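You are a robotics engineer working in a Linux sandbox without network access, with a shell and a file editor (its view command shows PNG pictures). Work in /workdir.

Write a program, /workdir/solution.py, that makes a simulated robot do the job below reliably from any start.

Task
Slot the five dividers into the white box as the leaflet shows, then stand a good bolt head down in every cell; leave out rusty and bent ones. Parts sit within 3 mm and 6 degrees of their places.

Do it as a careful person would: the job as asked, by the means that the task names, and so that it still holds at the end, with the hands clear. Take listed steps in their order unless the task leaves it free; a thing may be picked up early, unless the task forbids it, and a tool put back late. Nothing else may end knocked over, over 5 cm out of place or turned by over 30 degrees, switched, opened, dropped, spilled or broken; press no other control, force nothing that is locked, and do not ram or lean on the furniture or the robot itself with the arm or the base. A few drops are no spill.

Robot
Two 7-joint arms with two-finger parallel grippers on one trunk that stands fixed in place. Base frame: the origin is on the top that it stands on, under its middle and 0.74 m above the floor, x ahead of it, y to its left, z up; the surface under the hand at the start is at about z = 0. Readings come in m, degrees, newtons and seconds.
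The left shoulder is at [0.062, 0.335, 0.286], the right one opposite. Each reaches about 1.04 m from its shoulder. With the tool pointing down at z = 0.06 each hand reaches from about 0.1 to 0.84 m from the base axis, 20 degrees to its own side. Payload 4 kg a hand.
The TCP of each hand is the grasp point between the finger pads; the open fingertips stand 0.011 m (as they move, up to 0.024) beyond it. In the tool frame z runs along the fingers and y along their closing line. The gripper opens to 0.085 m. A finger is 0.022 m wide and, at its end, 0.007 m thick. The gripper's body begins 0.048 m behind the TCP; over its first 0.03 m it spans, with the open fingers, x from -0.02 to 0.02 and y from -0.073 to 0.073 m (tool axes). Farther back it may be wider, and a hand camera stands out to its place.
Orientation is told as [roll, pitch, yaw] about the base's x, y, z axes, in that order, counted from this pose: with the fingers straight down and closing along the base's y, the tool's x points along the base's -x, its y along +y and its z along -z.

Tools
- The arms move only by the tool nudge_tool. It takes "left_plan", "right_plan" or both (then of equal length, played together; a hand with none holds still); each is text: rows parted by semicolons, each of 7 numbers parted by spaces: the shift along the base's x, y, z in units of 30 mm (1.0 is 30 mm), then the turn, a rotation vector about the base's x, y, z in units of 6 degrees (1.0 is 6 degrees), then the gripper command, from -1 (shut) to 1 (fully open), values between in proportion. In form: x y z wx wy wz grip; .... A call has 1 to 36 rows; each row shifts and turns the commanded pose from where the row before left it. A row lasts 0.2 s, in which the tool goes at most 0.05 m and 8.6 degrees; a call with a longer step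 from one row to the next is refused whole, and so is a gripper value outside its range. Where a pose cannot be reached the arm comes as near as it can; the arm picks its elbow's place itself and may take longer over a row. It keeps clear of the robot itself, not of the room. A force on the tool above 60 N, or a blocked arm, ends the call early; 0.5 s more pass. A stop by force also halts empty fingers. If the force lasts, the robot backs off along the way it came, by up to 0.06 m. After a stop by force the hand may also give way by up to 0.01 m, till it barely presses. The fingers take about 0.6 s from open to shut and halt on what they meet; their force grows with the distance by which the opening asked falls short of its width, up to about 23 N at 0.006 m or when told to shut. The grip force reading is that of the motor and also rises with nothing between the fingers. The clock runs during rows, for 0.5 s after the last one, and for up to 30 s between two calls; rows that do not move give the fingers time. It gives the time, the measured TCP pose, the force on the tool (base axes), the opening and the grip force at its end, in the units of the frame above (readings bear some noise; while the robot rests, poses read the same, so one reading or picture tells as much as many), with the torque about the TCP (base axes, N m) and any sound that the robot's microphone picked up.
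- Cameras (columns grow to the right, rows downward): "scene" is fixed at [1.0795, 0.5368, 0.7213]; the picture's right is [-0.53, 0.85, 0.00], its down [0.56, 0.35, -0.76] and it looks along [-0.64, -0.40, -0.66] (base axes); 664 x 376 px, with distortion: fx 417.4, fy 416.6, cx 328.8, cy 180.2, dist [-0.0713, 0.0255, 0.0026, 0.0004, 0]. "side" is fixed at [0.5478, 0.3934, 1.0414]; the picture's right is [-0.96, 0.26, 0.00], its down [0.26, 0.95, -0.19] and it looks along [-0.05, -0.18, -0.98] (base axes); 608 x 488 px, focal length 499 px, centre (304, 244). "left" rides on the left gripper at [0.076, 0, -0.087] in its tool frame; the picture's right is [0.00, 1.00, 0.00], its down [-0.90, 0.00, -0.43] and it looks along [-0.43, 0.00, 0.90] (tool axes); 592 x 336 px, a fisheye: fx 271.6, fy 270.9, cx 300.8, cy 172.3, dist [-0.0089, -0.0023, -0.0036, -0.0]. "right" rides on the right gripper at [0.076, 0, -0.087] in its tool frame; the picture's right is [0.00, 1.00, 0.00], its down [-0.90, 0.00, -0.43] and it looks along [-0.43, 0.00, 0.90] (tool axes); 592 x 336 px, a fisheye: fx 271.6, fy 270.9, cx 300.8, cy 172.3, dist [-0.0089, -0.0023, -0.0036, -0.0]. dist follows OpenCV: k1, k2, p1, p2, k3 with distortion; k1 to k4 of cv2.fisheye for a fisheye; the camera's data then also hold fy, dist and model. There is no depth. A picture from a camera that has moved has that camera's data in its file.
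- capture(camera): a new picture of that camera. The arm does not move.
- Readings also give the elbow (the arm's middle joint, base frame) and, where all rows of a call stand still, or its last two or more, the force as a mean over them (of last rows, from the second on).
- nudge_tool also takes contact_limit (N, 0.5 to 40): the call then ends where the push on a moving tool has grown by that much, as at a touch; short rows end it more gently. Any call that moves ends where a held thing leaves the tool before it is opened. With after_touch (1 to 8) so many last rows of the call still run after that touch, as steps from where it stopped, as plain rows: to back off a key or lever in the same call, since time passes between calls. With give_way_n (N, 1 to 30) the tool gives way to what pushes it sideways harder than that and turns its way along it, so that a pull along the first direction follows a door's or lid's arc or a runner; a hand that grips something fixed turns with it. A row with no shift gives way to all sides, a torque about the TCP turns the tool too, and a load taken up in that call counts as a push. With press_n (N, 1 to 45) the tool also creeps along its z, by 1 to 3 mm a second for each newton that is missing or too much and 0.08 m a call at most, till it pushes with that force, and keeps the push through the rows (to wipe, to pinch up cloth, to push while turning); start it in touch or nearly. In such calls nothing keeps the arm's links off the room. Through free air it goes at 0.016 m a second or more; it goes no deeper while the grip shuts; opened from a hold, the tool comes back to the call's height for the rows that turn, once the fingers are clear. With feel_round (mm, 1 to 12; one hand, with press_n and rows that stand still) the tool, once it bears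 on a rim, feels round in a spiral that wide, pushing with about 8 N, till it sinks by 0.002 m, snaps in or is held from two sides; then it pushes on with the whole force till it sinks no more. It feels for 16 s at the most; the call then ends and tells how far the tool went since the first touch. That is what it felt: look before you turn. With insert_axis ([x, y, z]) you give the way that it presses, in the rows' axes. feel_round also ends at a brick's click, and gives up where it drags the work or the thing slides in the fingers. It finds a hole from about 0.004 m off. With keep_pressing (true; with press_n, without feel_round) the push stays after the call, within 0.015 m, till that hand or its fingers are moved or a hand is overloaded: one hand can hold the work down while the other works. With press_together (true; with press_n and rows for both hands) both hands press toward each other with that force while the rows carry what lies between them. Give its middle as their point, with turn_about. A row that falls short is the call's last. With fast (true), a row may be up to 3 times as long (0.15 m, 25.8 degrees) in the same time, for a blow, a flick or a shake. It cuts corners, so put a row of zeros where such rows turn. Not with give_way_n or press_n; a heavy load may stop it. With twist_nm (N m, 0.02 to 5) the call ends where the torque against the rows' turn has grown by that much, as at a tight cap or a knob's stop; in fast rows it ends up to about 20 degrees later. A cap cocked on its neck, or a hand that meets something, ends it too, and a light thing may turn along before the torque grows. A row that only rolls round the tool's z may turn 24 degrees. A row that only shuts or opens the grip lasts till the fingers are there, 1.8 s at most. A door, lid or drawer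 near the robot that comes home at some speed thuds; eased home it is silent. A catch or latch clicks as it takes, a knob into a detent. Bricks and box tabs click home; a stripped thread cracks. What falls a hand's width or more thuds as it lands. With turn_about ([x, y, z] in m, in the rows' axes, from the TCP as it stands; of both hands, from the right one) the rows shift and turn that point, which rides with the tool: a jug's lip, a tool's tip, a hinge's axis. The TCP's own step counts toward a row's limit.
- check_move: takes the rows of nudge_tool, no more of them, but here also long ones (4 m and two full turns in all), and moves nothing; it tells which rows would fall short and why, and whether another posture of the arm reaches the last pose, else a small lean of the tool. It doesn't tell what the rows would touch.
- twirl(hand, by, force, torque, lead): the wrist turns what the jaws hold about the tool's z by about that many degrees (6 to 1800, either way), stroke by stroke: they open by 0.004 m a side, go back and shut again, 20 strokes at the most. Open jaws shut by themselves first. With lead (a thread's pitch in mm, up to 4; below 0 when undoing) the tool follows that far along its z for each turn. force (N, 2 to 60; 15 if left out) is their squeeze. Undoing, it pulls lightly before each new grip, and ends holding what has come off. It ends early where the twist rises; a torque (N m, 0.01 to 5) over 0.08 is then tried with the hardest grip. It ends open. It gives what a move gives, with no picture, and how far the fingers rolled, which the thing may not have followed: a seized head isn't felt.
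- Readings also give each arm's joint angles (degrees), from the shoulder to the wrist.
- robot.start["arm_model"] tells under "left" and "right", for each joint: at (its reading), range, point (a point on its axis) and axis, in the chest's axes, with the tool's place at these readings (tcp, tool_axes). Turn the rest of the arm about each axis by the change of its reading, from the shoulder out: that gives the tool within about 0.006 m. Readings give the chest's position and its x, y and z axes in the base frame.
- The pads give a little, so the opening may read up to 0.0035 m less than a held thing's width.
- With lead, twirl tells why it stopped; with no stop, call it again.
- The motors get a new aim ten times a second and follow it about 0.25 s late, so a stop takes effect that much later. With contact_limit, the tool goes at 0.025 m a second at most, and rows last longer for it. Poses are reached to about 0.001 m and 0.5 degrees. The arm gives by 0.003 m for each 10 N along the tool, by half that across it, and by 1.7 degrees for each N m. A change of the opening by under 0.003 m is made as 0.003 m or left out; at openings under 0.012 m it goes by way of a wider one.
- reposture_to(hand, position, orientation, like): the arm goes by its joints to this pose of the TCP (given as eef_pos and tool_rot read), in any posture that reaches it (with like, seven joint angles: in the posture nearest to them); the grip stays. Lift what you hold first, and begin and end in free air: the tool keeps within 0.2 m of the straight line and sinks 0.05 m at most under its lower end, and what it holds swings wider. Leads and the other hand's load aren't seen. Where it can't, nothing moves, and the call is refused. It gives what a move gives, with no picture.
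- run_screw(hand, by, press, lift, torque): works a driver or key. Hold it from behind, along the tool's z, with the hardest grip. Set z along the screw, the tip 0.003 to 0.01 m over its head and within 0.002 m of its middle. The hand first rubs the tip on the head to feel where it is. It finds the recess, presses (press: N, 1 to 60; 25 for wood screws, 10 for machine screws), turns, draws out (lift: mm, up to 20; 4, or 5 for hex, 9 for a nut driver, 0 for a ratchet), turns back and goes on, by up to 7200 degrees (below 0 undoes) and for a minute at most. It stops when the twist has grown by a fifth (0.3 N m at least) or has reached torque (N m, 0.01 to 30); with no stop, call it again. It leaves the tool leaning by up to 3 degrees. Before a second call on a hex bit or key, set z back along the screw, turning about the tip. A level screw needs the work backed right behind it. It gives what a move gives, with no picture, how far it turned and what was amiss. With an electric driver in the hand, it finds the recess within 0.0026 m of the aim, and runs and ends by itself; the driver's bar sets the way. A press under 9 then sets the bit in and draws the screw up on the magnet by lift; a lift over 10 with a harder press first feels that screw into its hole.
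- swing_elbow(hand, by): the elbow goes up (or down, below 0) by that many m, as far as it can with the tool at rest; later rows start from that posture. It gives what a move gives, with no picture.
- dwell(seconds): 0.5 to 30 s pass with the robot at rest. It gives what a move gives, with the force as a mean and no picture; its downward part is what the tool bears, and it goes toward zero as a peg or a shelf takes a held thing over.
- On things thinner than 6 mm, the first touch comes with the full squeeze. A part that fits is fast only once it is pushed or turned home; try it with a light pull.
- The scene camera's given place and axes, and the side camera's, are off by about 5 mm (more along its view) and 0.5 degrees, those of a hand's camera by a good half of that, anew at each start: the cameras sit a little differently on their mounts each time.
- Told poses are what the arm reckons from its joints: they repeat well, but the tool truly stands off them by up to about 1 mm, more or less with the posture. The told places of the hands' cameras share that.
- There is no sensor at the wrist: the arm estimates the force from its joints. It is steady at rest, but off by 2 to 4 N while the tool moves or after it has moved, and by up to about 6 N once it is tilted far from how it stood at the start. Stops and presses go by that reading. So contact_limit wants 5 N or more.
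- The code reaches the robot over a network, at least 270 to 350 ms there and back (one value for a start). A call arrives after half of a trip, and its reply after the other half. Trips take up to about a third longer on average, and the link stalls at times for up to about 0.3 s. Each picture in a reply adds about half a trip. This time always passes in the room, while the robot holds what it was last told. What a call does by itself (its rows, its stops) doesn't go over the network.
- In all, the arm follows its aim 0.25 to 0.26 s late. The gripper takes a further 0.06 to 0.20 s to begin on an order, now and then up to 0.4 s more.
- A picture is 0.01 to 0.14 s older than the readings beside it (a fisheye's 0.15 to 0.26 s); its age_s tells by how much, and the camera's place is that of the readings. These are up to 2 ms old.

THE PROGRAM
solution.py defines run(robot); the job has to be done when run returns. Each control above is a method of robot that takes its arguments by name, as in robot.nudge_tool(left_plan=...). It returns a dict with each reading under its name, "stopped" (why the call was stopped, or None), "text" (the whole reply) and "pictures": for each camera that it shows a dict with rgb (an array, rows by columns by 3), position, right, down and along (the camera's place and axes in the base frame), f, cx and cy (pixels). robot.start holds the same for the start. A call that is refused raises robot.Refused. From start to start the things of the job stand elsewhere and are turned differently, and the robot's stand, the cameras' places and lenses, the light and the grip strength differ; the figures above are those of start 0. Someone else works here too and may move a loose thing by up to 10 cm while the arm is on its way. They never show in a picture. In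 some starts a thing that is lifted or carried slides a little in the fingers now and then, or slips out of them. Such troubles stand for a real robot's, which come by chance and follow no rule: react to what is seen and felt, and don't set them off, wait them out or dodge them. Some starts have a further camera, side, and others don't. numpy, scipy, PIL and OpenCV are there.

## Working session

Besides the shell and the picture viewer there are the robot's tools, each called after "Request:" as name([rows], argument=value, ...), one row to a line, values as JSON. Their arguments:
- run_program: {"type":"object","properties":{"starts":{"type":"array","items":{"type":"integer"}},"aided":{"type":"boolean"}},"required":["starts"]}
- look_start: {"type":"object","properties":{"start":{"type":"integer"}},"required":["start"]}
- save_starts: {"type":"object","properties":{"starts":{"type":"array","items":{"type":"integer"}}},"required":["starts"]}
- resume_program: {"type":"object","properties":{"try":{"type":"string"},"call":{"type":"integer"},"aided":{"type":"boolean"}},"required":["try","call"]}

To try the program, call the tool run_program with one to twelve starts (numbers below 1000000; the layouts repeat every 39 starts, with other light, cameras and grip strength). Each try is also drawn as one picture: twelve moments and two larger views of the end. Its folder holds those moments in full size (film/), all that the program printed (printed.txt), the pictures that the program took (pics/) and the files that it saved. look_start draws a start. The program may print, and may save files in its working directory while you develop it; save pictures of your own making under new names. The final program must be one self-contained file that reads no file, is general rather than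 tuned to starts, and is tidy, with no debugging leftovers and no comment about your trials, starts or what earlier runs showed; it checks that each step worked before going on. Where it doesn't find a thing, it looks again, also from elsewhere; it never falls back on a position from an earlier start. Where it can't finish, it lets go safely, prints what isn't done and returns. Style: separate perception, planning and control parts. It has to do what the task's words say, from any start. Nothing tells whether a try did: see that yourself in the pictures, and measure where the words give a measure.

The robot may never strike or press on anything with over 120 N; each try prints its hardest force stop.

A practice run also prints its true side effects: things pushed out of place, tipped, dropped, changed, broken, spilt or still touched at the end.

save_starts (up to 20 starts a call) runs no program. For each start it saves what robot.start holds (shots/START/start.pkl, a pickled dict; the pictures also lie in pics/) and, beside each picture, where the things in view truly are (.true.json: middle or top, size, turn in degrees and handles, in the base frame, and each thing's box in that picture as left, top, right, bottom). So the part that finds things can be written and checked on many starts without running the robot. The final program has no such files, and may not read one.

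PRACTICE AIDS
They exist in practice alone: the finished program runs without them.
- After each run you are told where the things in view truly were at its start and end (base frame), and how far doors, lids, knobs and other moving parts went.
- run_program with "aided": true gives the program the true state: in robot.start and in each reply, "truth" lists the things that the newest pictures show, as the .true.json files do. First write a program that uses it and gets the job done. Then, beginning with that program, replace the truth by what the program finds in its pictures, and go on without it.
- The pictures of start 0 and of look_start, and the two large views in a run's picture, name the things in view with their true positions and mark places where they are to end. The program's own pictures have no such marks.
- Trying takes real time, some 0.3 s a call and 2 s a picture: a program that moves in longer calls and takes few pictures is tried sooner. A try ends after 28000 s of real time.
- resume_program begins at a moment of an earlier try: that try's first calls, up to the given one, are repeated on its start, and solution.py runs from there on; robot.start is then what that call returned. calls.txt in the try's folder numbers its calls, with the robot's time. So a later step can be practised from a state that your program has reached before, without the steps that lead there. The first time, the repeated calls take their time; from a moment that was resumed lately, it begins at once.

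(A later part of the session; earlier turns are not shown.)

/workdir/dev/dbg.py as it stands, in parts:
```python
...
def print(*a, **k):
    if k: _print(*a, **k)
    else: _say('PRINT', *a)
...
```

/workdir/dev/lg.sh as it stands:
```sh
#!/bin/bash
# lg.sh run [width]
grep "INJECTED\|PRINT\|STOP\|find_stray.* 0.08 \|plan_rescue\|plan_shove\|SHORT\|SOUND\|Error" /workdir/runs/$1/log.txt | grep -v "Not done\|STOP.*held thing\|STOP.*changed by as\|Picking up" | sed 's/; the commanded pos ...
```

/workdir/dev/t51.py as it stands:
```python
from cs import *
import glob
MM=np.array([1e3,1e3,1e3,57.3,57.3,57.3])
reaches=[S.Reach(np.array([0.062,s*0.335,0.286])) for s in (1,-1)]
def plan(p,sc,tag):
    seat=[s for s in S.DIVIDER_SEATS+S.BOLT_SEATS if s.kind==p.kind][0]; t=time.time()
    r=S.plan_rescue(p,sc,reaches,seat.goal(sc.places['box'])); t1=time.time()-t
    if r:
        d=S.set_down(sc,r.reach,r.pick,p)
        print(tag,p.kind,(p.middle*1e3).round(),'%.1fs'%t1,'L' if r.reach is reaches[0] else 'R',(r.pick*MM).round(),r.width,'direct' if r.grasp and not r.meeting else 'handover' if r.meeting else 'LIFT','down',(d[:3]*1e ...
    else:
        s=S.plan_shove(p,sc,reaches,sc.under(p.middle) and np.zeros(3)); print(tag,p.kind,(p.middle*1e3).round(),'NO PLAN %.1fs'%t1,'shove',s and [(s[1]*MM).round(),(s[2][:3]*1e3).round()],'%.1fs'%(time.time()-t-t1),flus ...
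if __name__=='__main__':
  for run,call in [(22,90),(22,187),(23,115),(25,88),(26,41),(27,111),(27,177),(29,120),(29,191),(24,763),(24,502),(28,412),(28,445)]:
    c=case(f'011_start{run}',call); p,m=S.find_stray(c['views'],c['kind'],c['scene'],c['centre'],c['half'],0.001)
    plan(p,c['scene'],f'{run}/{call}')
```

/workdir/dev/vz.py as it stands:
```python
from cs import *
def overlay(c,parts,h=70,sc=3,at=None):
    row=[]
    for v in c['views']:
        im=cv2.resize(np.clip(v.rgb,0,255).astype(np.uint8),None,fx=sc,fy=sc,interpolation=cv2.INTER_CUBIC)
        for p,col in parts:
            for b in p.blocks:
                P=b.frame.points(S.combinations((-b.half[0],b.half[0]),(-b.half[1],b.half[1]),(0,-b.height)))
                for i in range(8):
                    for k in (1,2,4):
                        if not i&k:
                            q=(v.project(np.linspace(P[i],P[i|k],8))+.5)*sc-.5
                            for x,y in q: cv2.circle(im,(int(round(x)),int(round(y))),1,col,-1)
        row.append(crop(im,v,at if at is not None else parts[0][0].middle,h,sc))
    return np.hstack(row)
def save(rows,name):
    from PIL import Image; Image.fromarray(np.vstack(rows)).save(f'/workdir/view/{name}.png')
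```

Request:
run_program(starts=[38,0,32,34,5,8], aided=true)

```text
start 38: the program ran to its end; ended at 1508 s after 636 calls; force stops 0; side effects: none; picture: runs/016_start38/film.png
truly, at the start (base frame, m): short divider middle [0.753, 0.236, 0.036], turned 178.0 degrees; short divider middle [0.752, 0.2, 0.036], turned 178.0 degrees; short divider middle [0.751, 0.164, 0.036], turned 178.0 degrees; long divider middle [0.749, 0.128, 0.036], turned 178.0 degrees; long divider middle [0.748, 0.092, 0.036], turned 178.0 degrees; bright long bolt middle [0.372, 0.22, 0.046], turned 169.0 degrees; bright long bolt middle [0.28, 0.22, 0.046], turned 162.0 degrees; bright long bolt middle [0.234, 0.22, 0.046], turned 170.0 degrees; bright long bolt middle [0.188, 0.22, 0.046], turned -168.0 degrees; bright long bolt middle [0.372, 0.17, 0.046], turned 167.0 degrees; bright long bolt middle [0.326, 0.17, 0.046], turned -170.0 degrees; bright long bolt middle [0.28, 0.17, 0.046], turned 169.0 degrees; bright long bolt middle [0.188, 0.17, 0.046], turned -179.0 degrees; bright long bolt middle [0.372, 0.12, 0.046], turned -161.0 degrees; bright long bolt middle [0.326, 0.12, 0.046], turned 155.0 degrees; bright long bolt middle [0.234, 0.12, 0.046], turned 161.0 degrees
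truly, at the end (base frame, m): short divider middle [0.558, 0.171, 0.038], turned 90.0 degrees; short divider middle [0.525, 0.17, 0.038], turned 90.0 degrees; short divider middle [0.492, 0.17, 0.038], turned 90.0 degrees; long divider middle [0.525, 0.187, 0.038], turned -180.0 degrees; long divider middle [0.525, 0.154, 0.038], turned -180.0 degrees; bright long bolt middle [0.574, 0.203, 0.048], turned -180.0 degrees; bright long bolt middle [0.574, 0.171, 0.048], turned 180.0 degrees; bright long bolt middle [0.475, 0.138, 0.048], turned 0.0 degrees; bright long bolt middle [0.541, 0.137, 0.048], turned -180.0 degrees; bright long bolt middle [0.509, 0.204, 0.048], turned 179.0 degrees; bright long bolt middle [0.541, 0.17, 0.048], turned 180.0 degrees; bright long bolt middle [0.476, 0.172, 0.048], turned 0.0 degrees; bright long bolt middle [0.508, 0.136, 0.048], turned 179.0 degrees; bright long bolt middle [0.476, 0.203, 0.048], turned -180.0 degrees; bright long bolt middle [0.508, 0.171, 0.048], turned 179.0 degrees; bright long bolt middle [0.575, 0.138, 0.048], turned 180.0 degrees

start 0: the program ran to its end; ended at 2334 s after 939 calls; force stops 0; side effects: none; picture: runs/016_start0/film.png
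truly, at the start (base frame, m): short divider middle [0.758, 0.243, 0.036], turned 179.0 degrees; short divider middle [0.758, 0.207, 0.036], turned 179.0 degrees; short divider middle [0.757, 0.171, 0.036], turned 179.0 degrees; long divider middle [0.757, 0.135, 0.036], turned 179.0 degrees; long divider middle [0.756, 0.099, 0.036], turned 179.0 degrees; bright long bolt middle [0.372, 0.22, 0.046], turned 169.0 degrees; bright long bolt middle [0.28, 0.22, 0.046], turned 162.0 degrees; bright long bolt middle [0.234, 0.22, 0.046], turned 170.0 degrees; bright long bolt middle [0.188, 0.22, 0.046], turned -168.0 degrees; bright long bolt middle [0.372, 0.17, 0.046], turned 167.0 degrees; bright long bolt middle [0.326, 0.17, 0.046], turned -170.0 degrees; bright long bolt middle [0.28, 0.17, 0.046], turned 169.0 degrees; bright long bolt middle [0.188, 0.17, 0.046], turned -179.0 degrees; bright long bolt middle [0.372, 0.12, 0.046], turned -161.0 degrees; bright long bolt middle [0.326, 0.12, 0.046], turned 155.0 degrees; bright long bolt middle [0.234, 0.12, 0.046], turned 161.0 degrees
truly, at the end (base frame, m): short divider middle [0.558, 0.17, 0.038], turned 90.0 degrees; short divider middle [0.525, 0.169, 0.038], turned 90.0 degrees; short divider middle [0.492, 0.17, 0.038], turned 90.0 degrees; long divider middle [0.525, 0.186, 0.038], turned 180.0 degrees; long divider middle [0.525, 0.153, 0.038], turned -180.0 degrees; bright long bolt middle [0.474, 0.136, 0.048], turned 180.0 degrees; bright long bolt middle [0.542, 0.203, 0.048], turned 179.0 degrees; bright long bolt middle [0.541, 0.136, 0.048], turned -180.0 degrees; bright long bolt middle [0.542, 0.169, 0.048], turned 1.0 degrees; bright long bolt middle [0.475, 0.168, 0.048], turned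 0.0 degrees; bright long bolt middle [0.507, 0.203, 0.048], turned 0.0 degrees; bright long bolt middle [0.574, 0.136, 0.048], turned 0.0 degrees; bright long bolt middle [0.508, 0.136, 0.048], turned -179.0 degrees; bright long bolt middle [0.508, 0.169, 0.048], turned -180.0 degrees; bright long bolt middle [0.475, 0.204, 0.048], turned -180.0 degrees; bright long bolt middle [0.574, 0.17, 0.048], turned 180.0 degrees

start 32: the program ran to its end; ended at 1599 s after 719 calls; force stops 0; side effects: none; picture: runs/016_start32/film.png
truly, at the start (base frame, m): short divider middle [0.739, 0.251, 0.036], turned -179.0 degrees; short divider middle [0.739, 0.215, 0.036], turned -179.0 degrees; short divider middle [0.74, 0.179, 0.036], turned -179.0 degrees; long divider middle [0.741, 0.143, 0.036], turned -179.0 degrees; long divider middle [0.742, 0.107, 0.036], turned -179.0 degrees; bright long bolt middle [0.372, 0.22, 0.046], turned 169.0 degrees; bright long bolt middle [0.28, 0.22, 0.046], turned 162.0 degrees; bright long bolt middle [0.234, 0.22, 0.046], turned 170.0 degrees; bright long bolt middle [0.188, 0.22, 0.046], turned -168.0 degrees; bright long bolt middle [0.372, 0.17, 0.046], turned 167.0 degrees; bright long bolt middle [0.326, 0.17, 0.046], turned -170.0 degrees; bright long bolt middle [0.28, 0.17, 0.046], turned 169.0 degrees; bright long bolt middle [0.188, 0.17, 0.046], turned -179.0 degrees; bright long bolt middle [0.372, 0.12, 0.046], turned -161.0 degrees; bright long bolt middle [0.326, 0.12, 0.046], turned 155.0 degrees; bright long bolt middle [0.234, 0.12, 0.046], turned 161.0 degrees
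truly, at the end (base frame, m): short divider middle [0.558, 0.171, 0.038], turned 90.0 degrees; short divider middle [0.525, 0.171, 0.038], turned 90.0 degrees; short divider middle [0.492, 0.171, 0.038], turned 90.0 degrees; long divider middle [0.525, 0.187, 0.038], turned -180.0 degrees; long divider middle [0.525, 0.154, 0.038], turned -180.0 degrees; bright long bolt middle [0.574, 0.204, 0.048], turned 179.0 degrees; bright long bolt middle [0.574, 0.17, 0.048], turned 179.0 degrees; bright long bolt middle [0.476, 0.202, 0.048], turned -180.0 degrees; bright long bolt middle [0.541, 0.138, 0.048], turned 180.0 degrees; bright long bolt middle [0.574, 0.136, 0.048], turned 0.0 degrees; bright long bolt middle [0.542, 0.171, 0.048], turned 180.0 degrees; bright long bolt middle [0.509, 0.171, 0.048], turned -180.0 degrees; bright long bolt middle [0.476, 0.137, 0.048], turned 179.0 degrees; bright long bolt middle [0.475, 0.17, 0.048], turned 180.0 degrees; bright long bolt middle [0.509, 0.138, 0.048], turned 180.0 degrees; bright long bolt middle [0.507, 0.205, 0.048], turned 180.0 degrees

start 34: the program ran to its end; ended at 797 s after 392 calls; force stops 0; side effects: none; picture: runs/016_start34/film.png
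truly, at the start (base frame, m): short divider middle [0.753, 0.218, 0.036], turned -178.0 degrees; short divider middle [0.754, 0.182, 0.036], turned -178.0 degrees; short divider middle [0.756, 0.146, 0.036], turned -178.0 degrees; long divider middle [0.757, 0.11, 0.036], turned -178.0 degrees; long divider middle [0.759, 0.074, 0.036], turned -178.0 degrees; bright long bolt middle [0.372, 0.22, 0.046], turned 169.0 degrees; bright long bolt middle [0.28, 0.22, 0.046], turned 162.0 degrees; bright long bolt middle [0.234, 0.22, 0.046], turned 170.0 degrees; bright long bolt middle [0.188, 0.22, 0.046], turned -168.0 degrees; bright long bolt middle [0.372, 0.17, 0.046], turned 167.0 degrees; bright long bolt middle [0.326, 0.17, 0.046], turned -170.0 degrees; bright long bolt middle [0.28, 0.17, 0.046], turned 169.0 degrees; bright long bolt middle [0.188, 0.17, 0.046], turned -179.0 degrees; bright long bolt middle [0.372, 0.12, 0.046], turned -161.0 degrees; bright long bolt middle [0.326, 0.12, 0.046], turned 155.0 degrees; bright long bolt middle [0.234, 0.12, 0.046], turned 161.0 degrees
truly, at the end (base frame, m): short divider middle [0.558, 0.169, 0.038], turned 90.0 degrees; short divider middle [0.524, 0.169, 0.038], turned 90.0 degrees; short divider middle [0.491, 0.169, 0.038], turned 90.0 degrees; long divider middle [0.524, 0.186, 0.038], turned 180.0 degrees; long divider middle [0.525, 0.153, 0.038], turned 180.0 degrees; bright long bolt middle [0.573, 0.204, 0.048], turned 180.0 degrees; bright long bolt middle [0.575, 0.171, 0.048], turned 180.0 degrees; bright long bolt middle [0.508, 0.136, 0.048], turned 180.0 degrees; bright long bolt middle [0.54, 0.136, 0.048], turned 180.0 degrees; bright long bolt middle [0.508, 0.203, 0.048], turned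 -180.0 degrees; bright long bolt middle [0.475, 0.136, 0.048], turned 0.0 degrees; bright long bolt middle [0.475, 0.169, 0.048], turned -179.0 degrees; bright long bolt middle [0.475, 0.201, 0.048], turned -180.0 degrees; bright long bolt middle [0.574, 0.136, 0.048], turned -180.0 degrees; bright long bolt middle [0.541, 0.17, 0.048], turned -179.0 degrees; bright long bolt middle [0.508, 0.169, 0.048], turned -180.0 degrees

start 5: the program ran to its end; ended at 1660 s after 607 calls; force stops 0; side effects: none; picture: runs/016_start5/film.png
truly, at the start (base frame, m): short divider middle [0.724, 0.24, 0.036], turned 179.0 degrees; short divider middle [0.724, 0.204, 0.036], turned 179.0 degrees; short divider middle [0.723, 0.168, 0.036], turned 179.0 degrees; long divider middle [0.722, 0.132, 0.036], turned 179.0 degrees; long divider middle [0.721, 0.096, 0.036], turned 179.0 degrees; bright long bolt middle [0.372, 0.22, 0.046], turned 169.0 degrees; bright long bolt middle [0.28, 0.22, 0.046], turned 162.0 degrees; bright long bolt middle [0.234, 0.22, 0.046], turned 170.0 degrees; bright long bolt middle [0.188, 0.22, 0.046], turned -168.0 degrees; bright long bolt middle [0.372, 0.17, 0.046], turned 167.0 degrees; bright long bolt middle [0.326, 0.17, 0.046], turned -170.0 degrees; bright long bolt middle [0.28, 0.17, 0.046], turned 169.0 degrees; bright long bolt middle [0.188, 0.17, 0.046], turned -179.0 degrees; bright long bolt middle [0.372, 0.12, 0.046], turned -161.0 degrees; bright long bolt middle [0.326, 0.12, 0.046], turned 155.0 degrees; bright long bolt middle [0.234, 0.12, 0.046], turned 161.0 degrees
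truly, at the end (base frame, m): short divider middle [0.692, 0.29, 0.002], turned 179.0 degrees; short divider middle [0.559, 0.17, 0.038], turned 90.0 degrees; short divider middle [0.525, 0.17, 0.038], turned 89.0 degrees; long divider middle [0.525, 0.186, 0.038], turned 179.0 degrees; long divider middle [0.525, 0.153, 0.038], turned 179.0 degrees; bright long bolt middle [0.372, 0.22, 0.046], turned 169.0 degrees; bright long bolt middle [0.28, 0.22, 0.046], turned 162.0 degrees; bright long bolt middle [0.234, 0.22, 0.046], turned 170.0 degrees; bright long bolt middle [0.188, 0.22, 0.046], turned -168.0 degrees; bright long bolt middle [0.372, 0.17, 0.046], turned 167.0 degrees; bright long bolt middle [0.326, 0.17, 0.046], turned -170.0 degrees; bright long bolt middle [0.28, 0.17, 0.046], turned 169.0 degrees; bright long bolt middle [0.188, 0.17, 0.046], turned -179.0 degrees; bright long bolt middle [0.372, 0.12, 0.046], turned -161.0 degrees; bright long bolt middle [0.326, 0.12, 0.046], turned 155.0 degrees; bright long bolt middle [0.234, 0.12, 0.046], turned 161.0 degrees

start 8: the program ran to its end; ended at 4687 s after 1785 calls; force stops 0; side effects: none; picture: runs/016_start8/film.png
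truly, at the start (base frame, m): short divider middle [0.749, 0.229, 0.036], turned -177.0 degrees; short divider middle [0.751, 0.193, 0.036], turned -177.0 degrees; short divider middle [0.752, 0.157, 0.036], turned -177.0 degrees; long divider middle [0.754, 0.121, 0.036], turned -177.0 degrees; long divider middle [0.756, 0.085, 0.036], turned -177.0 degrees; bright long bolt middle [0.372, 0.22, 0.046], turned 169.0 degrees; bright long bolt middle [0.28, 0.22, 0.046], turned 162.0 degrees; bright long bolt middle [0.234, 0.22, 0.046], turned 170.0 degrees; bright long bolt middle [0.188, 0.22, 0.046], turned -168.0 degrees; bright long bolt middle [0.372, 0.17, 0.046], turned 167.0 degrees; bright long bolt middle [0.326, 0.17, 0.046], turned -170.0 degrees; bright long bolt middle [0.28, 0.17, 0.046], turned 169.0 degrees; bright long bolt middle [0.188, 0.17, 0.046], turned -179.0 degrees; bright long bolt middle [0.372, 0.12, 0.046], turned -161.0 degrees; bright long bolt middle [0.326, 0.12, 0.046], turned 155.0 degrees; bright long bolt middle [0.234, 0.12, 0.046], turned 161.0 degrees
truly, at the end (base frame, m): short divider middle [0.559, 0.169, 0.038], turned 90.0 degrees; short divider middle [0.526, 0.169, 0.038], turned 90.0 degrees; short divider middle [0.493, 0.17, 0.038], turned 90.0 degrees; long divider middle [0.526, 0.186, 0.038], turned 180.0 degrees; long divider middle [0.526, 0.153, 0.038], turned 180.0 degrees; bright long bolt middle [0.574, 0.205, 0.048], turned 0.0 degrees; bright long bolt middle [0.246, 0.239, 0.03], turned -106.0 degrees; bright long bolt middle [0.509, 0.204, 0.048], turned 0.0 degrees; bright long bolt middle [0.542, 0.136, 0.048], turned -180.0 degrees; bright long bolt middle [0.541, 0.203, 0.048], turned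 -180.0 degrees; bright long bolt middle [0.575, 0.135, 0.048], turned 179.0 degrees; bright long bolt middle [0.476, 0.203, 0.048], turned -180.0 degrees; bright long bolt middle [0.509, 0.137, 0.048], turned 180.0 degrees; bright long bolt middle [0.476, 0.169, 0.048], turned -180.0 degrees; bright long bolt middle [0.509, 0.168, 0.048], turned 180.0 degrees; bright long bolt middle [0.576, 0.17, 0.048], turned 180.0 degrees
```

```bash
cd /workdir; dev/lg.sh 016_start5 170 | grep -v SHORT | head -70
```

```text
[54] INJECTED [668.5 219.9 154.3 -3.4 1.5 140.61]
[54] Trouble: injected drop
[110] find_stray short 0.08 merit 0.02 [743. 247. 48.] tilt 156 TRUE short [0.724, 0.203, 0.036] yaw 179.0 tilt 4
[119] find_stray short 0.08 merit 0.08 [723. 150. 42.] tilt 137 TRUE short [0.723, 0.168, 0.036] yaw 179.0 tilt 0
[128] find_stray short 0.08 merit 0.13 [688. 115. 74.] tilt 48 TRUE short [0.723, 0.168, 0.036] yaw 179.0 tilt 0
[220] find_stray short 0.08 merit 0.09 [737. 253. 42.] tilt 136 TRUE short [0.692, 0.29, 0.002] yaw 179.0 tilt 90
[229] find_stray short 0.08 merit 0.15 [496. 164. 78.] tilt 125 TRUE short [0.525, 0.17, 0.038] yaw 89.0 tilt 0
[229] find_stray short 0.2 merit 0.08 [529. 170. 163.] tilt 49 TRUE short [0.525, 0.17, 0.038] yaw 89.0 tilt 0
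[238] find_stray short 0.08 merit 0.1 [708. 182. 70.] tilt 57 TRUE short [0.692, 0.29, 0.002] yaw 179.0 tilt 90
[238] find_stray short 0.2 merit 0.08 [529. 170. 163.] tilt 49 TRUE short [0.525, 0.17, 0.038] yaw 89.0 tilt 0
[238] Trouble: no part is left for the short at (-33, +0) mm
[295] find_stray short 0.08 merit 0.1 [726. 261. 13.] tilt 61 TRUE short [0.692, 0.29, 0.002] yaw 179.0 tilt 90
[304] find_stray short 0.08 merit 0.13 [554. 162. 81.] tilt 57 TRUE short [0.559, 0.17, 0.038] yaw 90.0 tilt 0
[304] Trouble: no part is left for the short at (-33, +0) mm
[352] Trouble: no part is left for the short at (-33, +0) mm
[410] find_stray short 0.08 merit 0.13 [494. 166. 79.] tilt 129 TRUE short [0.525, 0.17, 0.038] yaw 89.0 tilt 0
[410] Trouble: no part is left for the short at (-33, +0) mm
[459] find_stray short 0.2 merit 0.08 [475. 315. 39.] tilt 46 TRUE long [0.525, 0.186, 0.038] yaw 179.0 tilt 0
[467] find_stray short 0.08 merit 0.12 [697. 192. 52.] tilt 47 TRUE short [0.692, 0.29, 0.002] yaw 179.0 tilt 90
[467] find_stray short 0.2 merit 0.08 [475. 315. 39.] tilt 46 TRUE long [0.525, 0.186, 0.038] yaw 179.0 tilt 0
[476] find_stray short 0.08 merit 0.16 [726. 189. 70.] tilt 57 TRUE short [0.692, 0.29, 0.002] yaw 179.0 tilt 90
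[476] find_stray short 0.2 merit 0.08 [475. 315. 39.] tilt 46 TRUE long [0.525, 0.186, 0.038] yaw 179.0 tilt 0
[476] Trouble: no part is left for the short at (-33, +0) mm
[532] find_stray short 0.08 merit 0.13 [504. 157. 78.] tilt 52 TRUE long [0.525, 0.153, 0.038] yaw 179.0 tilt 0
[540] find_stray short 0.08 merit 0.12 [738. 253. 45.] tilt 32 TRUE short [0.692, 0.29, 0.002] yaw 179.0 tilt 90
[549] find_stray short 0.08 merit 0.05 [738. 135. 130.] tilt 175 TRUE short [0.559, 0.17, 0.038] yaw 90.0 tilt 0
[549] Trouble: no part is left for the short at (-33, +0) mm
[605] find_stray short 0.08 merit 0.11 [725. 261. 14.] tilt 62 TRUE short [0.692, 0.29, 0.002] yaw 179.0 tilt 90
[605] Trouble: no part is left for the short at (-33, +0) mm
[605] Giving up: no part is left for the short at (-33, +0) mm
```

```bash
cd /workdir; dev/lg.sh 016_start8 150 | grep -v SHORT | tail -70
```

```text
[1046] plan_rescue left [ 360.25 128.78 47.37 2.01 4.62 -195.38] 0.012 grasp [[379, 183, 180, 2, -47, -93.0], [378, 139, 201, 20, 44, -62.0]]
[1067] The bolt at (+16, -33) mm caught on its way in.
[1072] The bolt at (+16, -33) mm caught on its way in.
[1080] The bolt at (+16, -33) mm caught on its way in.
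[1081] Trouble: the bolt at (+16, -33) mm does not go in
[1143] find_stray bolt 0.08 merit 1.11 [245. 239. 29.] tilt 90 TRUE bolt [0.246, 0.239, 0.03] yaw -106.0 tilt 90
[1152] find_stray bolt 0.08 merit 1.02 [412. 130. 26.] tilt 109 TRUE bolt [0.413, 0.131, 0.025] yaw -100.0 tilt 107
[1152] plan_rescue right [412.58 129.5 45.6 1.13 9.06 -14.62] 0.012 grasp [[476, 153, 181, -0, -50, -270.0], [476, 202, 198, -22, 46, -300.0]]
[1231] find_stray bolt 0.08 merit 1.12 [245. 239. 30.] tilt 91 TRUE bolt [0.246, 0.239, 0.03] yaw -106.0 tilt 90
[1241] find_stray bolt 0.08 merit 0.81 [ 16. 307. 33.] tilt 178 TRUE bolt [0.246, 0.239, 0.03] yaw -106.0 tilt 90
[1241] plan_rescue None
[1241] plan_shove None
[1253] find_stray bolt 0.08 merit 0.32 [611. 131. 16.] tilt 90 TRUE bolt [0.575, 0.135, 0.048] yaw 179.0 tilt 0
[1264] find_stray bolt 0.08 merit 0.8 [ 96. 288. 33.] tilt 35 TRUE bolt [0.246, 0.239, 0.03] yaw -106.0 tilt 90
[1264] plan_rescue None
[1264] plan_shove None
[1264] Trouble: no part is left for the bolt at (+50, +33) mm
[1325] find_stray bolt 0.08 merit 1.11 [245. 239. 30.] tilt 91 TRUE bolt [0.246, 0.239, 0.03] yaw -106.0 tilt 90
[1336] find_stray bolt 0.08 merit 0.82 [ 15. 307. 34.] tilt 176 TRUE bolt [0.246, 0.239, 0.03] yaw -106.0 tilt 90
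[1336] plan_rescue None
[1336] plan_shove None
[1344] find_stray bolt 0.08 merit 0.83 [ 83. 282. 32.] tilt 22 TRUE bolt [0.246, 0.239, 0.03] yaw -106.0 tilt 90
[1344] plan_rescue None
[1344] plan_shove None
[1356] find_stray bolt 0.08 merit 0.27 [610. 205. 17.] tilt 96 TRUE bolt [0.574, 0.205, 0.048] yaw 0.0 tilt 0
[1356] Trouble: no part is left for the bolt at (+50, +33) mm
[1413] find_stray bolt 0.08 merit 1.11 [245. 239. 29.] tilt 91 TRUE bolt [0.246, 0.239, 0.03] yaw -106.0 tilt 90
[1424] find_stray bolt 0.08 merit 0.82 [ -4. 319. 36.] tilt 20 TRUE bolt [0.246, 0.239, 0.03] yaw -106.0 tilt 90
[1424] plan_rescue None
[1424] plan_shove None
[1432] find_stray bolt 0.08 merit 0.83 [ 74. 285. 36.] tilt 12 TRUE bolt [0.246, 0.239, 0.03] yaw -106.0 tilt 90
[1432] plan_rescue None
[1432] plan_shove None
[1442] find_stray bolt 0.08 merit 0.29 [611. 129. 16.] tilt 98 TRUE bolt [0.575, 0.135, 0.048] yaw 179.0 tilt 0
[1442] Trouble: no part is left for the bolt at (+50, +33) mm
[1498] find_stray bolt 0.08 merit 1.1 [245. 239. 29.] tilt 91 TRUE bolt [0.246, 0.239, 0.03] yaw -106.0 tilt 90
[1509] find_stray bolt 0.08 merit 0.83 [ 22. 303. 37.] tilt 176 TRUE bolt [0.246, 0.239, 0.03] yaw -106.0 tilt 90
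[1509] plan_rescue None
[1509] plan_shove None
[1517] find_stray bolt 0.08 merit 0.77 [ 98. 290. 31.] tilt 33 TRUE bolt [0.246, 0.239, 0.03] yaw -106.0 tilt 90
[1517] plan_rescue None
[1517] plan_shove None
[1529] find_stray bolt 0.08 merit 0.27 [511. 238. 21.] tilt 98 TRUE bolt [0.509, 0.204, 0.048] yaw 0.0 tilt 0
[1529] Trouble: no part is left for the bolt at (+50, +33) mm
[1585] find_stray bolt 0.08 merit 1.12 [245. 239. 29.] tilt 90 TRUE bolt [0.246, 0.239, 0.03] yaw -106.0 tilt 90
[1596] find_stray bolt 0.08 merit 0.82 [ 19. 305. 34.] tilt 178 TRUE bolt [0.246, 0.239, 0.03] yaw -106.0 tilt 90
[1596] plan_rescue None
[1596] plan_shove None
[1604] find_stray bolt 0.08 merit 0.76 [ 98. 290. 32.] tilt 31 TRUE bolt [0.246, 0.239, 0.03] yaw -106.0 tilt 90
[1604] plan_rescue None
[1604] plan_shove None
[1616] find_stray bolt 0.08 merit 0.29 [611. 130. 17.] tilt 98 TRUE bolt [0.575, 0.135, 0.048] yaw 179.0 tilt 0
[1616] Trouble: no part is left for the bolt at (+50, +33) mm
[1672] find_stray bolt 0.08 merit 1.09 [245. 239. 29.] tilt 89 TRUE bolt [0.246, 0.239, 0.03] yaw -106.0 tilt 90
[1681] find_stray bolt 0.08 merit 0.55 [ 77. 288. 37.] tilt 7 TRUE bolt [0.246, 0.239, 0.03] yaw -106.0 tilt 90
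[1681] plan_rescue None
[1681] plan_shove None
[1689] find_stray bolt 0.08 merit 0.33 [611. 132. 17.] tilt 97 TRUE bolt [0.575, 0.135, 0.048] yaw 179.0 tilt 0
[1698] find_stray bolt 0.08 merit 0.25 [520. 238. 19.] tilt 99 TRUE bolt [0.509, 0.204, 0.048] yaw 0.0 tilt 0
[1698] Trouble: no part is left for the bolt at (+50, +33) mm
[1754] find_stray bolt 0.08 merit 1.11 [245. 239. 29.] tilt 90 TRUE bolt [0.246, 0.239, 0.03] yaw -106.0 tilt 90
[1765] find_stray bolt 0.08 merit 0.75 [ 20. 303. 34.] tilt 175 TRUE bolt [0.246, 0.239, 0.03] yaw -106.0 tilt 90
[1765] plan_rescue None
[1765] plan_shove None
[1773] find_stray bolt 0.08 merit 0.71 [ 64. 284. 37.] tilt 13 TRUE bolt [0.246, 0.239, 0.03] yaw -106.0 tilt 90
[1773] plan_rescue None
[1773] plan_shove None
[1783] find_stray bolt 0.08 merit 0.3 [612. 140. 24.] tilt 84 TRUE bolt [0.575, 0.135, 0.048] yaw 179.0 tilt 0
[1783] Trouble: no part is left for the bolt at (+50, +33) mm
[1783] Giving up: no part is left for the bolt at (+50, +33) mm
```

```bash
cd /workdir; dev/lg.sh 016_start8 170 | grep -v SHORT | head -75; cat dev/t45.py; cat dev/t55.py
```

```text
[109] INJECTED [512. 218.3 191.1 -2.2 -0.5 86.21]
[109] Trouble: injected drop
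[140] find_stray bolt 0.08 merit 1.1 [477. 169. 67.] tilt 90 TRUE bolt [0.478, 0.169, 0.068] yaw 180.0 tilt 90
[140] plan_rescue right [ 478.48 170.62 83.65 4.61 0.03 -269.95] 0.012 grasp [[475, 156, 180, 0, 45, -90.0], [475, 199, 200, -27, 38, -309.0]]
[184] INJECTED [227.5 113.7 191.1 0.1 -2.2 74.61]
[184] Trouble: injected drop
[260] INJECTED [333.1 230.2 191. 1.5 -2.8 75.91]
[260] Trouble: injected drop
[369] INJECTED [482.8 199.6 190.9 -2.3 -2.2 91.71]
[369] Trouble: injected drop
[401] find_stray bolt 0.08 merit 0.96 [410. 179. 26.] tilt 74 TRUE bolt [0.41, 0.18, 0.026] yaw 90.0 tilt 72
[401] plan_rescue left [ 413.1 179.84 42.21 -1.54 5.63 -358.73] 0.012 grasp [[378, 182, 180, 2, 45, -268.0], [378, 143, 203, -10, 44, -104.0]]
[442] The bolt at (-16, +33) mm sits badly; setting it again.
[569] find_stray bolt 0.08 merit 1.06 [245. 239. 30.] tilt 91 TRUE bolt [0.246, 0.239, 0.03] yaw -106.0 tilt 90
[569] plan_rescue right [ 246.69 237.08 49.02 -3.36 0.55 -196.67] 0.012 grasp [[378, 154, 182, -0, -45, -270.0], [378, 200, 200, 37, -27, -149.0]]
[573] Trouble: the fingers met something on their way to the part
[627] find_stray bolt 0.08 merit 1.07 [245. 239. 29.] tilt 91 TRUE bolt [0.246, 0.239, 0.03] yaw -106.0 tilt 90
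[627] plan_rescue right [246.66 237.48 48.95 2.75 -0.82 -16.57] 0.012 grasp [[378, 154, 182, 0, 45, -90.0], [378, 200, 200, 37, -27, -149.0]]
[632] Trouble: the fingers met something on their way to the part
[688] find_stray bolt 0.08 merit 1.09 [245. 239. 30.] tilt 90 TRUE bolt [0.246, 0.239, 0.03] yaw -106.0 tilt 90
[688] plan_rescue right [ 247.54 240.02 49.06 5.03 -0.34 -196.97] 0.012 grasp [[378, 154, 182, -0, -45, -270.0], [378, 200, 200, 41, -21, -158.0]]
[696] Trouble: the fingers met something on their way to the part
[750] find_stray bolt 0.08 merit 1.05 [245. 239. 29.] tilt 90 TRUE bolt [0.246, 0.239, 0.03] yaw -106.0 tilt 90
[750] plan_rescue right [ 246.45 237.36 48.68 -3.19 0.22 -196.3 ] 0.012 grasp [[378, 154, 182, -0, -45, -270.0], [378, 200, 200, 37, -27, -149.0]]
[757] Trouble: the fingers met something on their way to the part
[812] find_stray bolt 0.08 merit 1.08 [246. 239. 30.] tilt 90 TRUE bolt [0.246, 0.239, 0.03] yaw -106.0 tilt 90
[821] find_stray bolt 0.08 merit 1.01 [145. 119. 20.] tilt 119 TRUE bolt [0.216, 0.232, 0.03] yaw -134.0 tilt 83
[821] plan_rescue right [ 147.45 120.63 37.79 6.5 -1.05 -188.74] 0.012 grasp [[477, 154, 179, -31, -48, -231.0], [466, 205, 189, -50, -24, -19.0]]
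[899] find_stray bolt 0.08 merit 1.08 [245. 239. 30.] tilt 90 TRUE bolt [0.246, 0.239, 0.03] yaw -106.0 tilt 90
[907] find_stray bolt 0.08 merit 0.96 [215. 232. 31.] tilt 84 TRUE bolt [0.216, 0.232, 0.03] yaw -134.0 tilt 83
[907] plan_rescue right [ 186.59 241.31 50.46 3.71 -5.83 -196.8 ] 0.012 LIFT ONLY None
[915] Trouble: the fallen part cannot be turned upright from where it lay
[972] find_stray bolt 0.08 merit 1.11 [245. 239. 29.] tilt 90 TRUE bolt [0.246, 0.239, 0.03] yaw -106.0 tilt 90
[981] find_stray bolt 0.08 merit 1.09 [200. 136. 30.] tilt 91 TRUE bolt [0.2, 0.136, 0.03] yaw -106.0 tilt 90
[981] plan_rescue right [ 182.72 141.6 48.98 2.28 11.23 -195.44] 0.012 LIFT ONLY None
[988] Trouble: the fallen part cannot be turned upright from where it lay
[1046] find_stray bolt 0.08 merit 1.1 [359. 128. 31.] tilt 95 TRUE bolt [0.36, 0.129, 0.03] yaw -106.0 tilt 90
[1046] plan_rescue left [ 360.25 128.78 47.37 2.01 4.62 -195.38] 0.012 grasp [[379, 183, 180, 2, -47, -93.0], [378, 139, 201, 20, 44, -62.0]]
[1067] The bolt at (+16, -33) mm caught on its way in.
[1072] The bolt at (+16, -33) mm caught on its way in.
[1080] The bolt at (+16, -33) mm caught on its way in.
[1081] Trouble: the bolt at (+16, -33) mm does not go in
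[1143] find_stray bolt 0.08 merit 1.11 [245. 239. 29.] tilt 90 TRUE bolt [0.246, 0.239, 0.03] yaw -106.0 tilt 90
[1152] find_stray bolt 0.08 merit 1.02 [412. 130. 26.] tilt 109 TRUE bolt [0.413, 0.131, 0.025] yaw -100.0 tilt 107
[1152] plan_rescue right [412.58 129.5 45.6 1.13 9.06 -14.62] 0.012 grasp [[476, 153, 181, -0, -50, -270.0], [476, 202, 198, -22, 46, -300.0]]
[1231] find_stray bolt 0.08 merit 1.12 [245. 239. 30.] tilt 91 TRUE bolt [0.246, 0.239, 0.03] yaw -106.0 tilt 90
[1241] find_stray bolt 0.08 merit 0.81 [ 16. 307. 33.] tilt 178 TRUE bolt [0.246, 0.239, 0.03] yaw -106.0 tilt 90
[1241] plan_rescue None
[1241] plan_shove None
[1253] find_stray bolt 0.08 merit 0.32 [611. 131. 16.] tilt 90 TRUE bolt [0.575, 0.135, 0.048] yaw 179.0 tilt 0
[1264] find_stray bolt 0.08 merit 0.8 [ 96. 288. 33.] tilt 35 TRUE bolt [0.246, 0.239, 0.03] yaw -106.0 tilt 90
[1264] plan_rescue None
[1264] plan_shove None
[1264] Trouble: no part is left for the bolt at (+50, +33) mm
[1325] find_stray bolt 0.08 merit 1.11 [245. 239. 30.] tilt 91 TRUE bolt [0.246, 0.239, 0.03] yaw -106.0 tilt 90
[1336] find_stray bolt 0.08 merit 0.82 [ 15. 307. 34.] tilt 176 TRUE bolt [0.246, 0.239, 0.03] yaw -106.0 tilt 90
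[1336] plan_rescue None
[1336] plan_shove None
[1344] find_stray bolt 0.08 merit 0.83 [ 83. 282. 32.] tilt 22 TRUE bolt [0.246, 0.239, 0.03] yaw -106.0 tilt 90
[1344] plan_rescue None
[1344] plan_shove None
[1356] find_stray bolt 0.08 merit 0.27 [610. 205. 17.] tilt 96 TRUE bolt [0.574, 0.205, 0.048] yaw 0.0 tilt 0
[1356] Trouble: no part is left for the bolt at (+50, +33) mm
[1413] find_stray bolt 0.08 merit 1.11 [245. 239. 29.] tilt 91 TRUE bolt [0.246, 0.239, 0.03] yaw -106.0 tilt 90
[1424] find_stray bolt 0.08 merit 0.82 [ -4. 319. 36.] tilt 20 TRUE bolt [0.246, 0.239, 0.03] yaw -106.0 tilt 90
[1424] plan_rescue None
[1424] plan_shove None
[1432] find_stray bolt 0.08 merit 0.83 [ 74. 285. 36.] tilt 12 TRUE bolt [0.246, 0.239, 0.03] yaw -106.0 tilt 90
[1432] plan_rescue None
[1432] plan_shove None
[1442] find_stray bolt 0.08 merit 0.29 [611. 129. 16.] tilt 98 TRUE bolt [0.575, 0.135, 0.048] yaw 179.0 tilt 0
[1442] Trouble: no part is left for the bolt at (+50, +33) mm
[1498] find_stray bolt 0.08 merit 1.1 [245. 239. 29.] tilt 91 TRUE bolt [0.246, 0.239, 0.03] yaw -106.0 tilt 90
[1509] find_stray bolt 0.08 merit 0.83 [ 22. 303. 37.] tilt 176 TRUE bolt [0.246, 0.239, 0.03] yaw -106.0 tilt 90
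[1509] plan_rescue None
from vz import *
import sys
rows=[]
for a in sys.argv[1:]:
    run,call=a.split('/'); run='011_start'+run if '_' not in run else run; call=int(call)
    c=opened(min(cases(run),key=lambda c:abs(c['call']-call)))
    p,m=S.find_stray(c['views'],c['kind'],c['scene'],c['centre'],c['half'],0.001 if c['half']>0.1 else 0.0007); print(m,p.middle*1e3)
    rows.append(overlay(c,[(p,(255,0,0))],h=70,sc=2))
save(rows,'a')
from t51 import *
import sys
np.set_printoptions(precision=0,suppress=True)
for a in sys.argv[1:]:
    run,call=a.split('/'); c=case(run,int(call))
    p,m=S.find_stray(c['views'],c['kind'],c['scene'],c['centre'],c['half'],0.001 if c['half']>0.1 else 0.0007)
    plan(p,c['scene'],a+' %.2f'%m)
```

```bash
cd /workdir; ls runs/016_start5/pics | sed -n 1,200p | grep png | tr '\n' ' ' | cut -c1-1500; sed -n 1,200p runs/016_start5/log.txt | grep -n "\[2[0-3][0-9]\]" | cut -c1-200 | head -30
```

```text
000_left.png 000_right.png 000_scene.png 000_side.png 011_left.png 013_left.png 016_left.png 018_left.png 021_left.png 023_left.png 026_left.png 035_left.png 043_left.png 045_left.png 053_left.png 061_left.png 063_left.png 077_left.png 080_left.png 082_left.png 085_left.png 087_left.png 090_left.png 092_left.png 094_left.png 097_left.png 099_left.png 102_left.png 104_left.png 106_left.png 109_left.png 111_left.png 114_left.png 116_left.png 118_left.png 122_left.png 124_left.png 126_left.png 129_left.png 132_left.png 134_left.png 136_left.png 139_left.png 143_left.png 145_left.png 147_left.png 149_left.png 154_left.png 156_left.png 158_left.png 160_left.png 163_left.png 165_left.png 167_left.png 169_left.png 171_left.png 173_left.png 175_left.png 182_left.png 189_left.png 191_left.png 199_left.png 207_left.png 209_left.png 211_left.png 213_left.png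 216_left.png 218_left.png 220_left.png 222_left.png 224_left.png 226_left.png 229_left.png 231_left.png 233_left.png 235_left.png 237_left.png 240_left.png 242_left.png 245_left.png 247_left.png 249_left.png 252_left.png 254_left.png 256_left.png 258_left.png 261_left.png 264_left.png 266_left.png 268_left.png 271_left.png 274_left.png 276_left.png 279_left.png 281_left.png 288_left.png 290_left.png 292_left.png 294_left.png 296_left.png 
90:[212]   find_stray short 0.2 merit 0.16 [734. 139.  60.] tilt 46 TRUE short divider [0.692, 0.29, 0.002] yaw 179.0 tilt 90
91:[212]   find_stray short 0.2 merit 0.15 [685. 155.  66.] tilt 132 TRUE short divider [0.559, 0.17, 0.038] yaw 90.0 tilt 0
92:[212]   find_stray short 0.2 merit 0.1 [516. 172.  91.] tilt 28 TRUE short divider [0.525, 0.17, 0.038] yaw 89.0 tilt 0
93:[220]   find_stray short 0.08 merit 0.09 [737. 253.  42.] tilt 136 TRUE short divider [0.692, 0.29, 0.002] yaw 179.0 tilt 90
94:[220]   find_stray short 0.2 merit 0.13 [708. 105. 103.] tilt 58 TRUE short divider [0.559, 0.17, 0.038] yaw 90.0 tilt 0
95:[220]   find_stray short 0.2 merit 0.13 [512. 149.  86.] tilt 48 TRUE long divider [0.525, 0.153, 0.038] yaw 179.0 tilt 0
96:[220]   find_stray short 0.2 merit 0.1 [516. 172.  91.] tilt 28 TRUE short divider [0.525, 0.17, 0.038] yaw 89.0 tilt 0
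97:[229]   find_stray short 0.08 merit 0.15 [496. 164.  78.] tilt 125 TRUE short divider [0.525, 0.17, 0.038] yaw 89.0 tilt 0
98:[229]   find_stray short 0.2 merit 0.14 [711. 106.  99.] tilt 60 TRUE short divider [0.559, 0.17, 0.038] yaw 90.0 tilt 0
99:[229]   find_stray short 0.2 merit 0.11 [734.  91.  49.] tilt 5 TRUE short divider [0.559, 0.17, 0.038] yaw 90.0 tilt 0
100:[229]   find_stray short 0.2 merit 0.08 [529. 170. 163.] tilt 49 TRUE short divider [0.525, 0.17, 0.038] yaw 89.0 tilt 0
101:[238]   find_stray short 0.08 merit 0.1 [708. 182.  70.] tilt 57 TRUE short divider [0.692, 0.29, 0.002] yaw 179.0 tilt 90
102:[238]   find_stray short 0.2 merit 0.12 [733. 255.  43.] tilt 142 TRUE short divider [0.692, 0.29, 0.002] yaw 179.0 tilt 90
103:[238]   find_stray short 0.2 merit 0.11 [688. 211.  73.] tilt 46 TRUE short divider [0.692, 0.29, 0.002] yaw 179.0 tilt 90
104:[238]   find_stray short 0.2 merit 0.08 [529. 170. 163.] tilt 49 TRUE short divider [0.525, 0.17, 0.038] yaw 89.0 tilt 0
105:[238] PRINT Trouble: no part is left for the short divider at (-33, +0) mm from the box's middle
```

```bash
cd /workdir; python - <<'E'
import cv2,numpy as np
ims=[cv2.imread(f'runs/016_start5/pics/{n}_left.png') for n in (189,191,199,207,209,211)]
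cv2.imwrite('view/a.png',np.vstack([np.hstack(ims[i:i+2]) for i in (0,2,4)]))
E
cat dev/vz.py; cat dev/cs.py; cat dev/t51.py; cat dev/mkset.py
```

```text
from cs import *
def overlay(c,parts,h=70,sc=3,at=None):
    row=[]
    for v in c['views']:
        im=cv2.resize(np.clip(v.rgb,0,255).astype(np.uint8),None,fx=sc,fy=sc,interpolation=cv2.INTER_CUBIC)
        for p,col in parts:
            for b in p.blocks:
                P=b.frame.points(S.combinations((-b.half[0],b.half[0]),(-b.half[1],b.half[1]),(0,-b.height)))
                for i in range(8):
                    for k in (1,2,4):
                        if not i&k:
                            q=(v.project(np.linspace(P[i],P[i|k],8))+.5)*sc-.5
                            for x,y in q: cv2.circle(im,(int(round(x)),int(round(y))),1,col,-1)
        row.append(crop(im,v,at if at is not None else parts[0][0].middle,h,sc))
    return np.hstack(row)
def save(rows,name):
    from PIL import Image; Image.fromarray(np.vstack(rows)).save(f'/workdir/view/{name}.png')
from ev import *
import time
def cases(run): return pickle.load(open(f'cases/{run}.pkl','rb'))
def case(run,call):
    c=[c for c in cases(run) if c['call']==call][0]; return opened(c)
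def opened(c):
    c=dict(c); c['views']=[view(s,m) for s,m in c['shots']]; c['scene']=unplain(c['scene'],{}); return c
def crop(im,v,p,h,sc):
    c=((v.project(np.array(p))+.5)*sc).astype(int); h=h*sc
    c=np.clip(c,0,[im.shape[1],im.shape[0]])
    return cv2.copyMakeBorder(im,h,h,h,h,0)[c[1]:c[1]+2*h,c[0]:c[0]+2*h]
from cs import *
import glob
MM=np.array([1e3,1e3,1e3,57.3,57.3,57.3])
reaches=[S.Reach(np.array([0.062,s*0.335,0.286])) for s in (1,-1)]
def plan(p,sc,tag):
    seat=[s for s in S.DIVIDER_SEATS+S.BOLT_SEATS if s.kind==p.kind][0]; t=time.time()
    r=S.plan_rescue(p,sc,reaches,seat.goal(sc.places['box'])); t1=time.time()-t
    if r:
        d=S.set_down(sc,r.reach,r.pick,p)
        print(tag,p.kind,(p.middle*1e3).round(),'%.1fs'%t1,'L' if r.reach is reaches[0] else 'R',(r.pick*MM).round(),r.width,'direct' if r.grasp and not r.meeting else 'handover' if r.meeting else 'LIFT','down',(d[:3]*1e3).round(),flush=True)
    else:
        s=S.plan_shove(p,sc,reaches,sc.under(p.middle) and np.zeros(3)); print(tag,p.kind,(p.middle*1e3).round(),'NO PLAN %.1fs'%t1,'shove',s and [(s[1]*MM).round(),(s[2][:3]*1e3).round()],'%.1fs'%(time.time()-t-t1),flush=True)
if __name__=='__main__':
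  for run,call in [(22,90),(22,187),(23,115),(25,88),(26,41),(27,111),(27,177),(29,120),(29,191),(24,763),(24,502),(28,412),(28,445)]:
    c=case(f'011_start{run}',call); p,m=S.find_stray(c['views'],c['kind'],c['scene'],c['centre'],c['half'],0.001)
    plan(p,c['scene'],f'{run}/{call}')
"""collect find_stray calls (views, scene, truth) of runs into cases/<run>.pkl"""
from ev import *
import sys
os.makedirs('cases',exist_ok=True)
for run in sys.argv[1:]:
    L=load(run); sh={s[0]:s for s in shots(L)}; out=[]
    for n,i,a,o in pickle.load(open(f'/workdir/runs/{run}/ev.pkl','rb')):
        if n!='find_stray': continue
        views,kind,scene=a[0],a[1],a[2]
        seen={}
        for j in range(max(0,i-12),i+1):
            for t in L[j][2].get('truth',[]): seen[(t['name'],tuple(np.round(t['centre'],2)))]=t
        known=[unplain(p,sh).middle for p in scene[2]]
        loose=[t for t in seen.values() if (('bolt' in t['name'] and 'bright' in t['name']) if kind=='bolt' else kind in t['name']) and min(np.linalg.norm(np.array(known)-t['centre'],axis=1))>0.006]
        out.append(dict(run=run,call=i,shots=[(sh[v[1]],v[2]) for v in views],kind=kind,scene=scene,centre=a[3],half=a[4],truth=loose))
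    pickle.dump(out,open(f'cases/{run}.pkl','wb'))
    for c in out: print(run,c['call'],c['kind'],c['half'],c['centre'].round(2).tolist(),[(t['centre'],t['yaw'],t['tilt']) for t in c['truth']])
```

View /workdir/view/a.png

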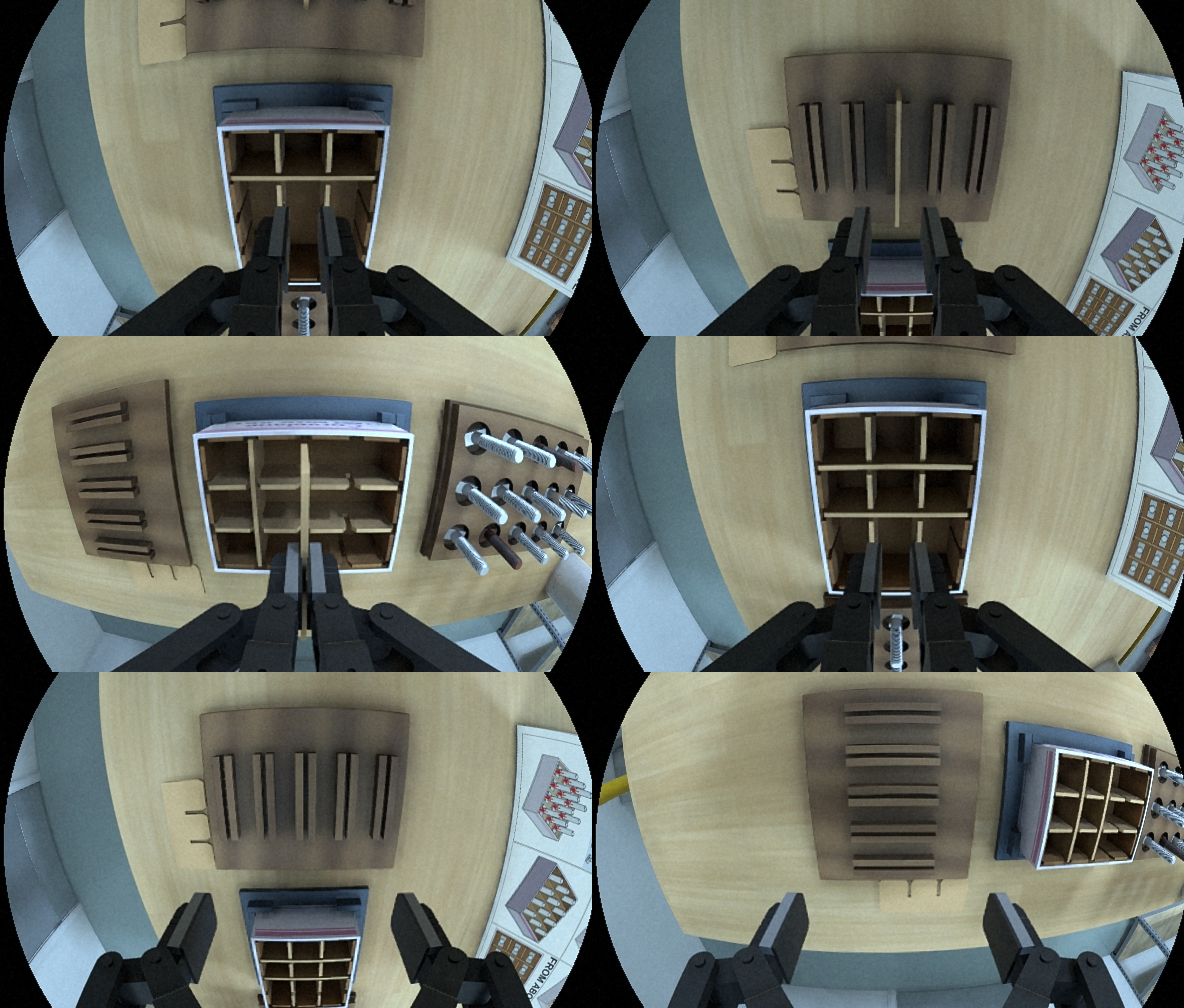

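```bash
cd /workdir; python - <<'E'
import cv2,numpy as np,glob
fs=sorted(glob.glob('runs/016_start8/pics/*_*.png'))
fs=[f for f in fs if 560<=int(f.split('/')[-1].split('_')[0])<=569]
print(fs)
ims=[cv2.imread(f) for f in fs[-4:]]
cv2.imwrite('view/a.png',np.vstack([np.hstack(ims[i:i+2]) for i in (0,2)]))
E
grep -n "^\[57[0-3]\]" runs/016_start8/log.txt | cut -c1-220
for r in runs/009_* runs/012_* runs/014_*; do echo -n "$(basename $r): "; grep -h "STOP.*held thing\|plan_transfer\|======" $r/log.txt | awk '/======/{k=$0} /held thing/{print k; print $0}' | grep -o "\[[0-9., -]*\] \[\|pitch.*" | head -0; grep -c "STOP.*held thing" $r/log.txt; done | tr '\n' ' '
```

```text
['runs/016_start8/pics/561_right.png', 'runs/016_start8/pics/567_right.png']
305:[573] STOP stopped in row 4 (right hand): the force on the tool changed by as muc [0.2464, 0.236, 0.0653] [0.2, -0.7, 2.6] 0.0245 t 1247.0
306:[573]   feel [  0.29   1.08 -16.28  -0.06  -0.05  -0.25] [0.2, -0.7, 2.6] 0.0245
307:[573] PRINT Trouble: the fingers met something on their way to the part
009_start12: 2 009_start14: 0 009_start15: 0 009_start16: 0 009_start17: 1 009_start18: 2 009_start19: 0 009_start2: 1 009_start20: 0 009_start21: 2 009_start5: 3 009_start9: 1 012_start22: 0 012_start23: 0 012_start24: 3 012_start25: 0 012_start26: 1 012_start27: 4 012_start28: 2 012_start29: 0 014_start30: 1 014_start31: 0 014_start32: 3 014_start33: 1 014_start34: 3 014_start35: 1 Traceback (most recent call last):
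  File "<stdin>", line 6, in <module>
    return _nx.concatenate(arrs, 1, dtype=dtype, casting=casting)
           ~~~~~~~~~~~~~~~^^^^^^^^^^^^^^^^^^^^^^^^^^^^^^^^^^^^^^^
ValueError: need at least one array to concatenate
```

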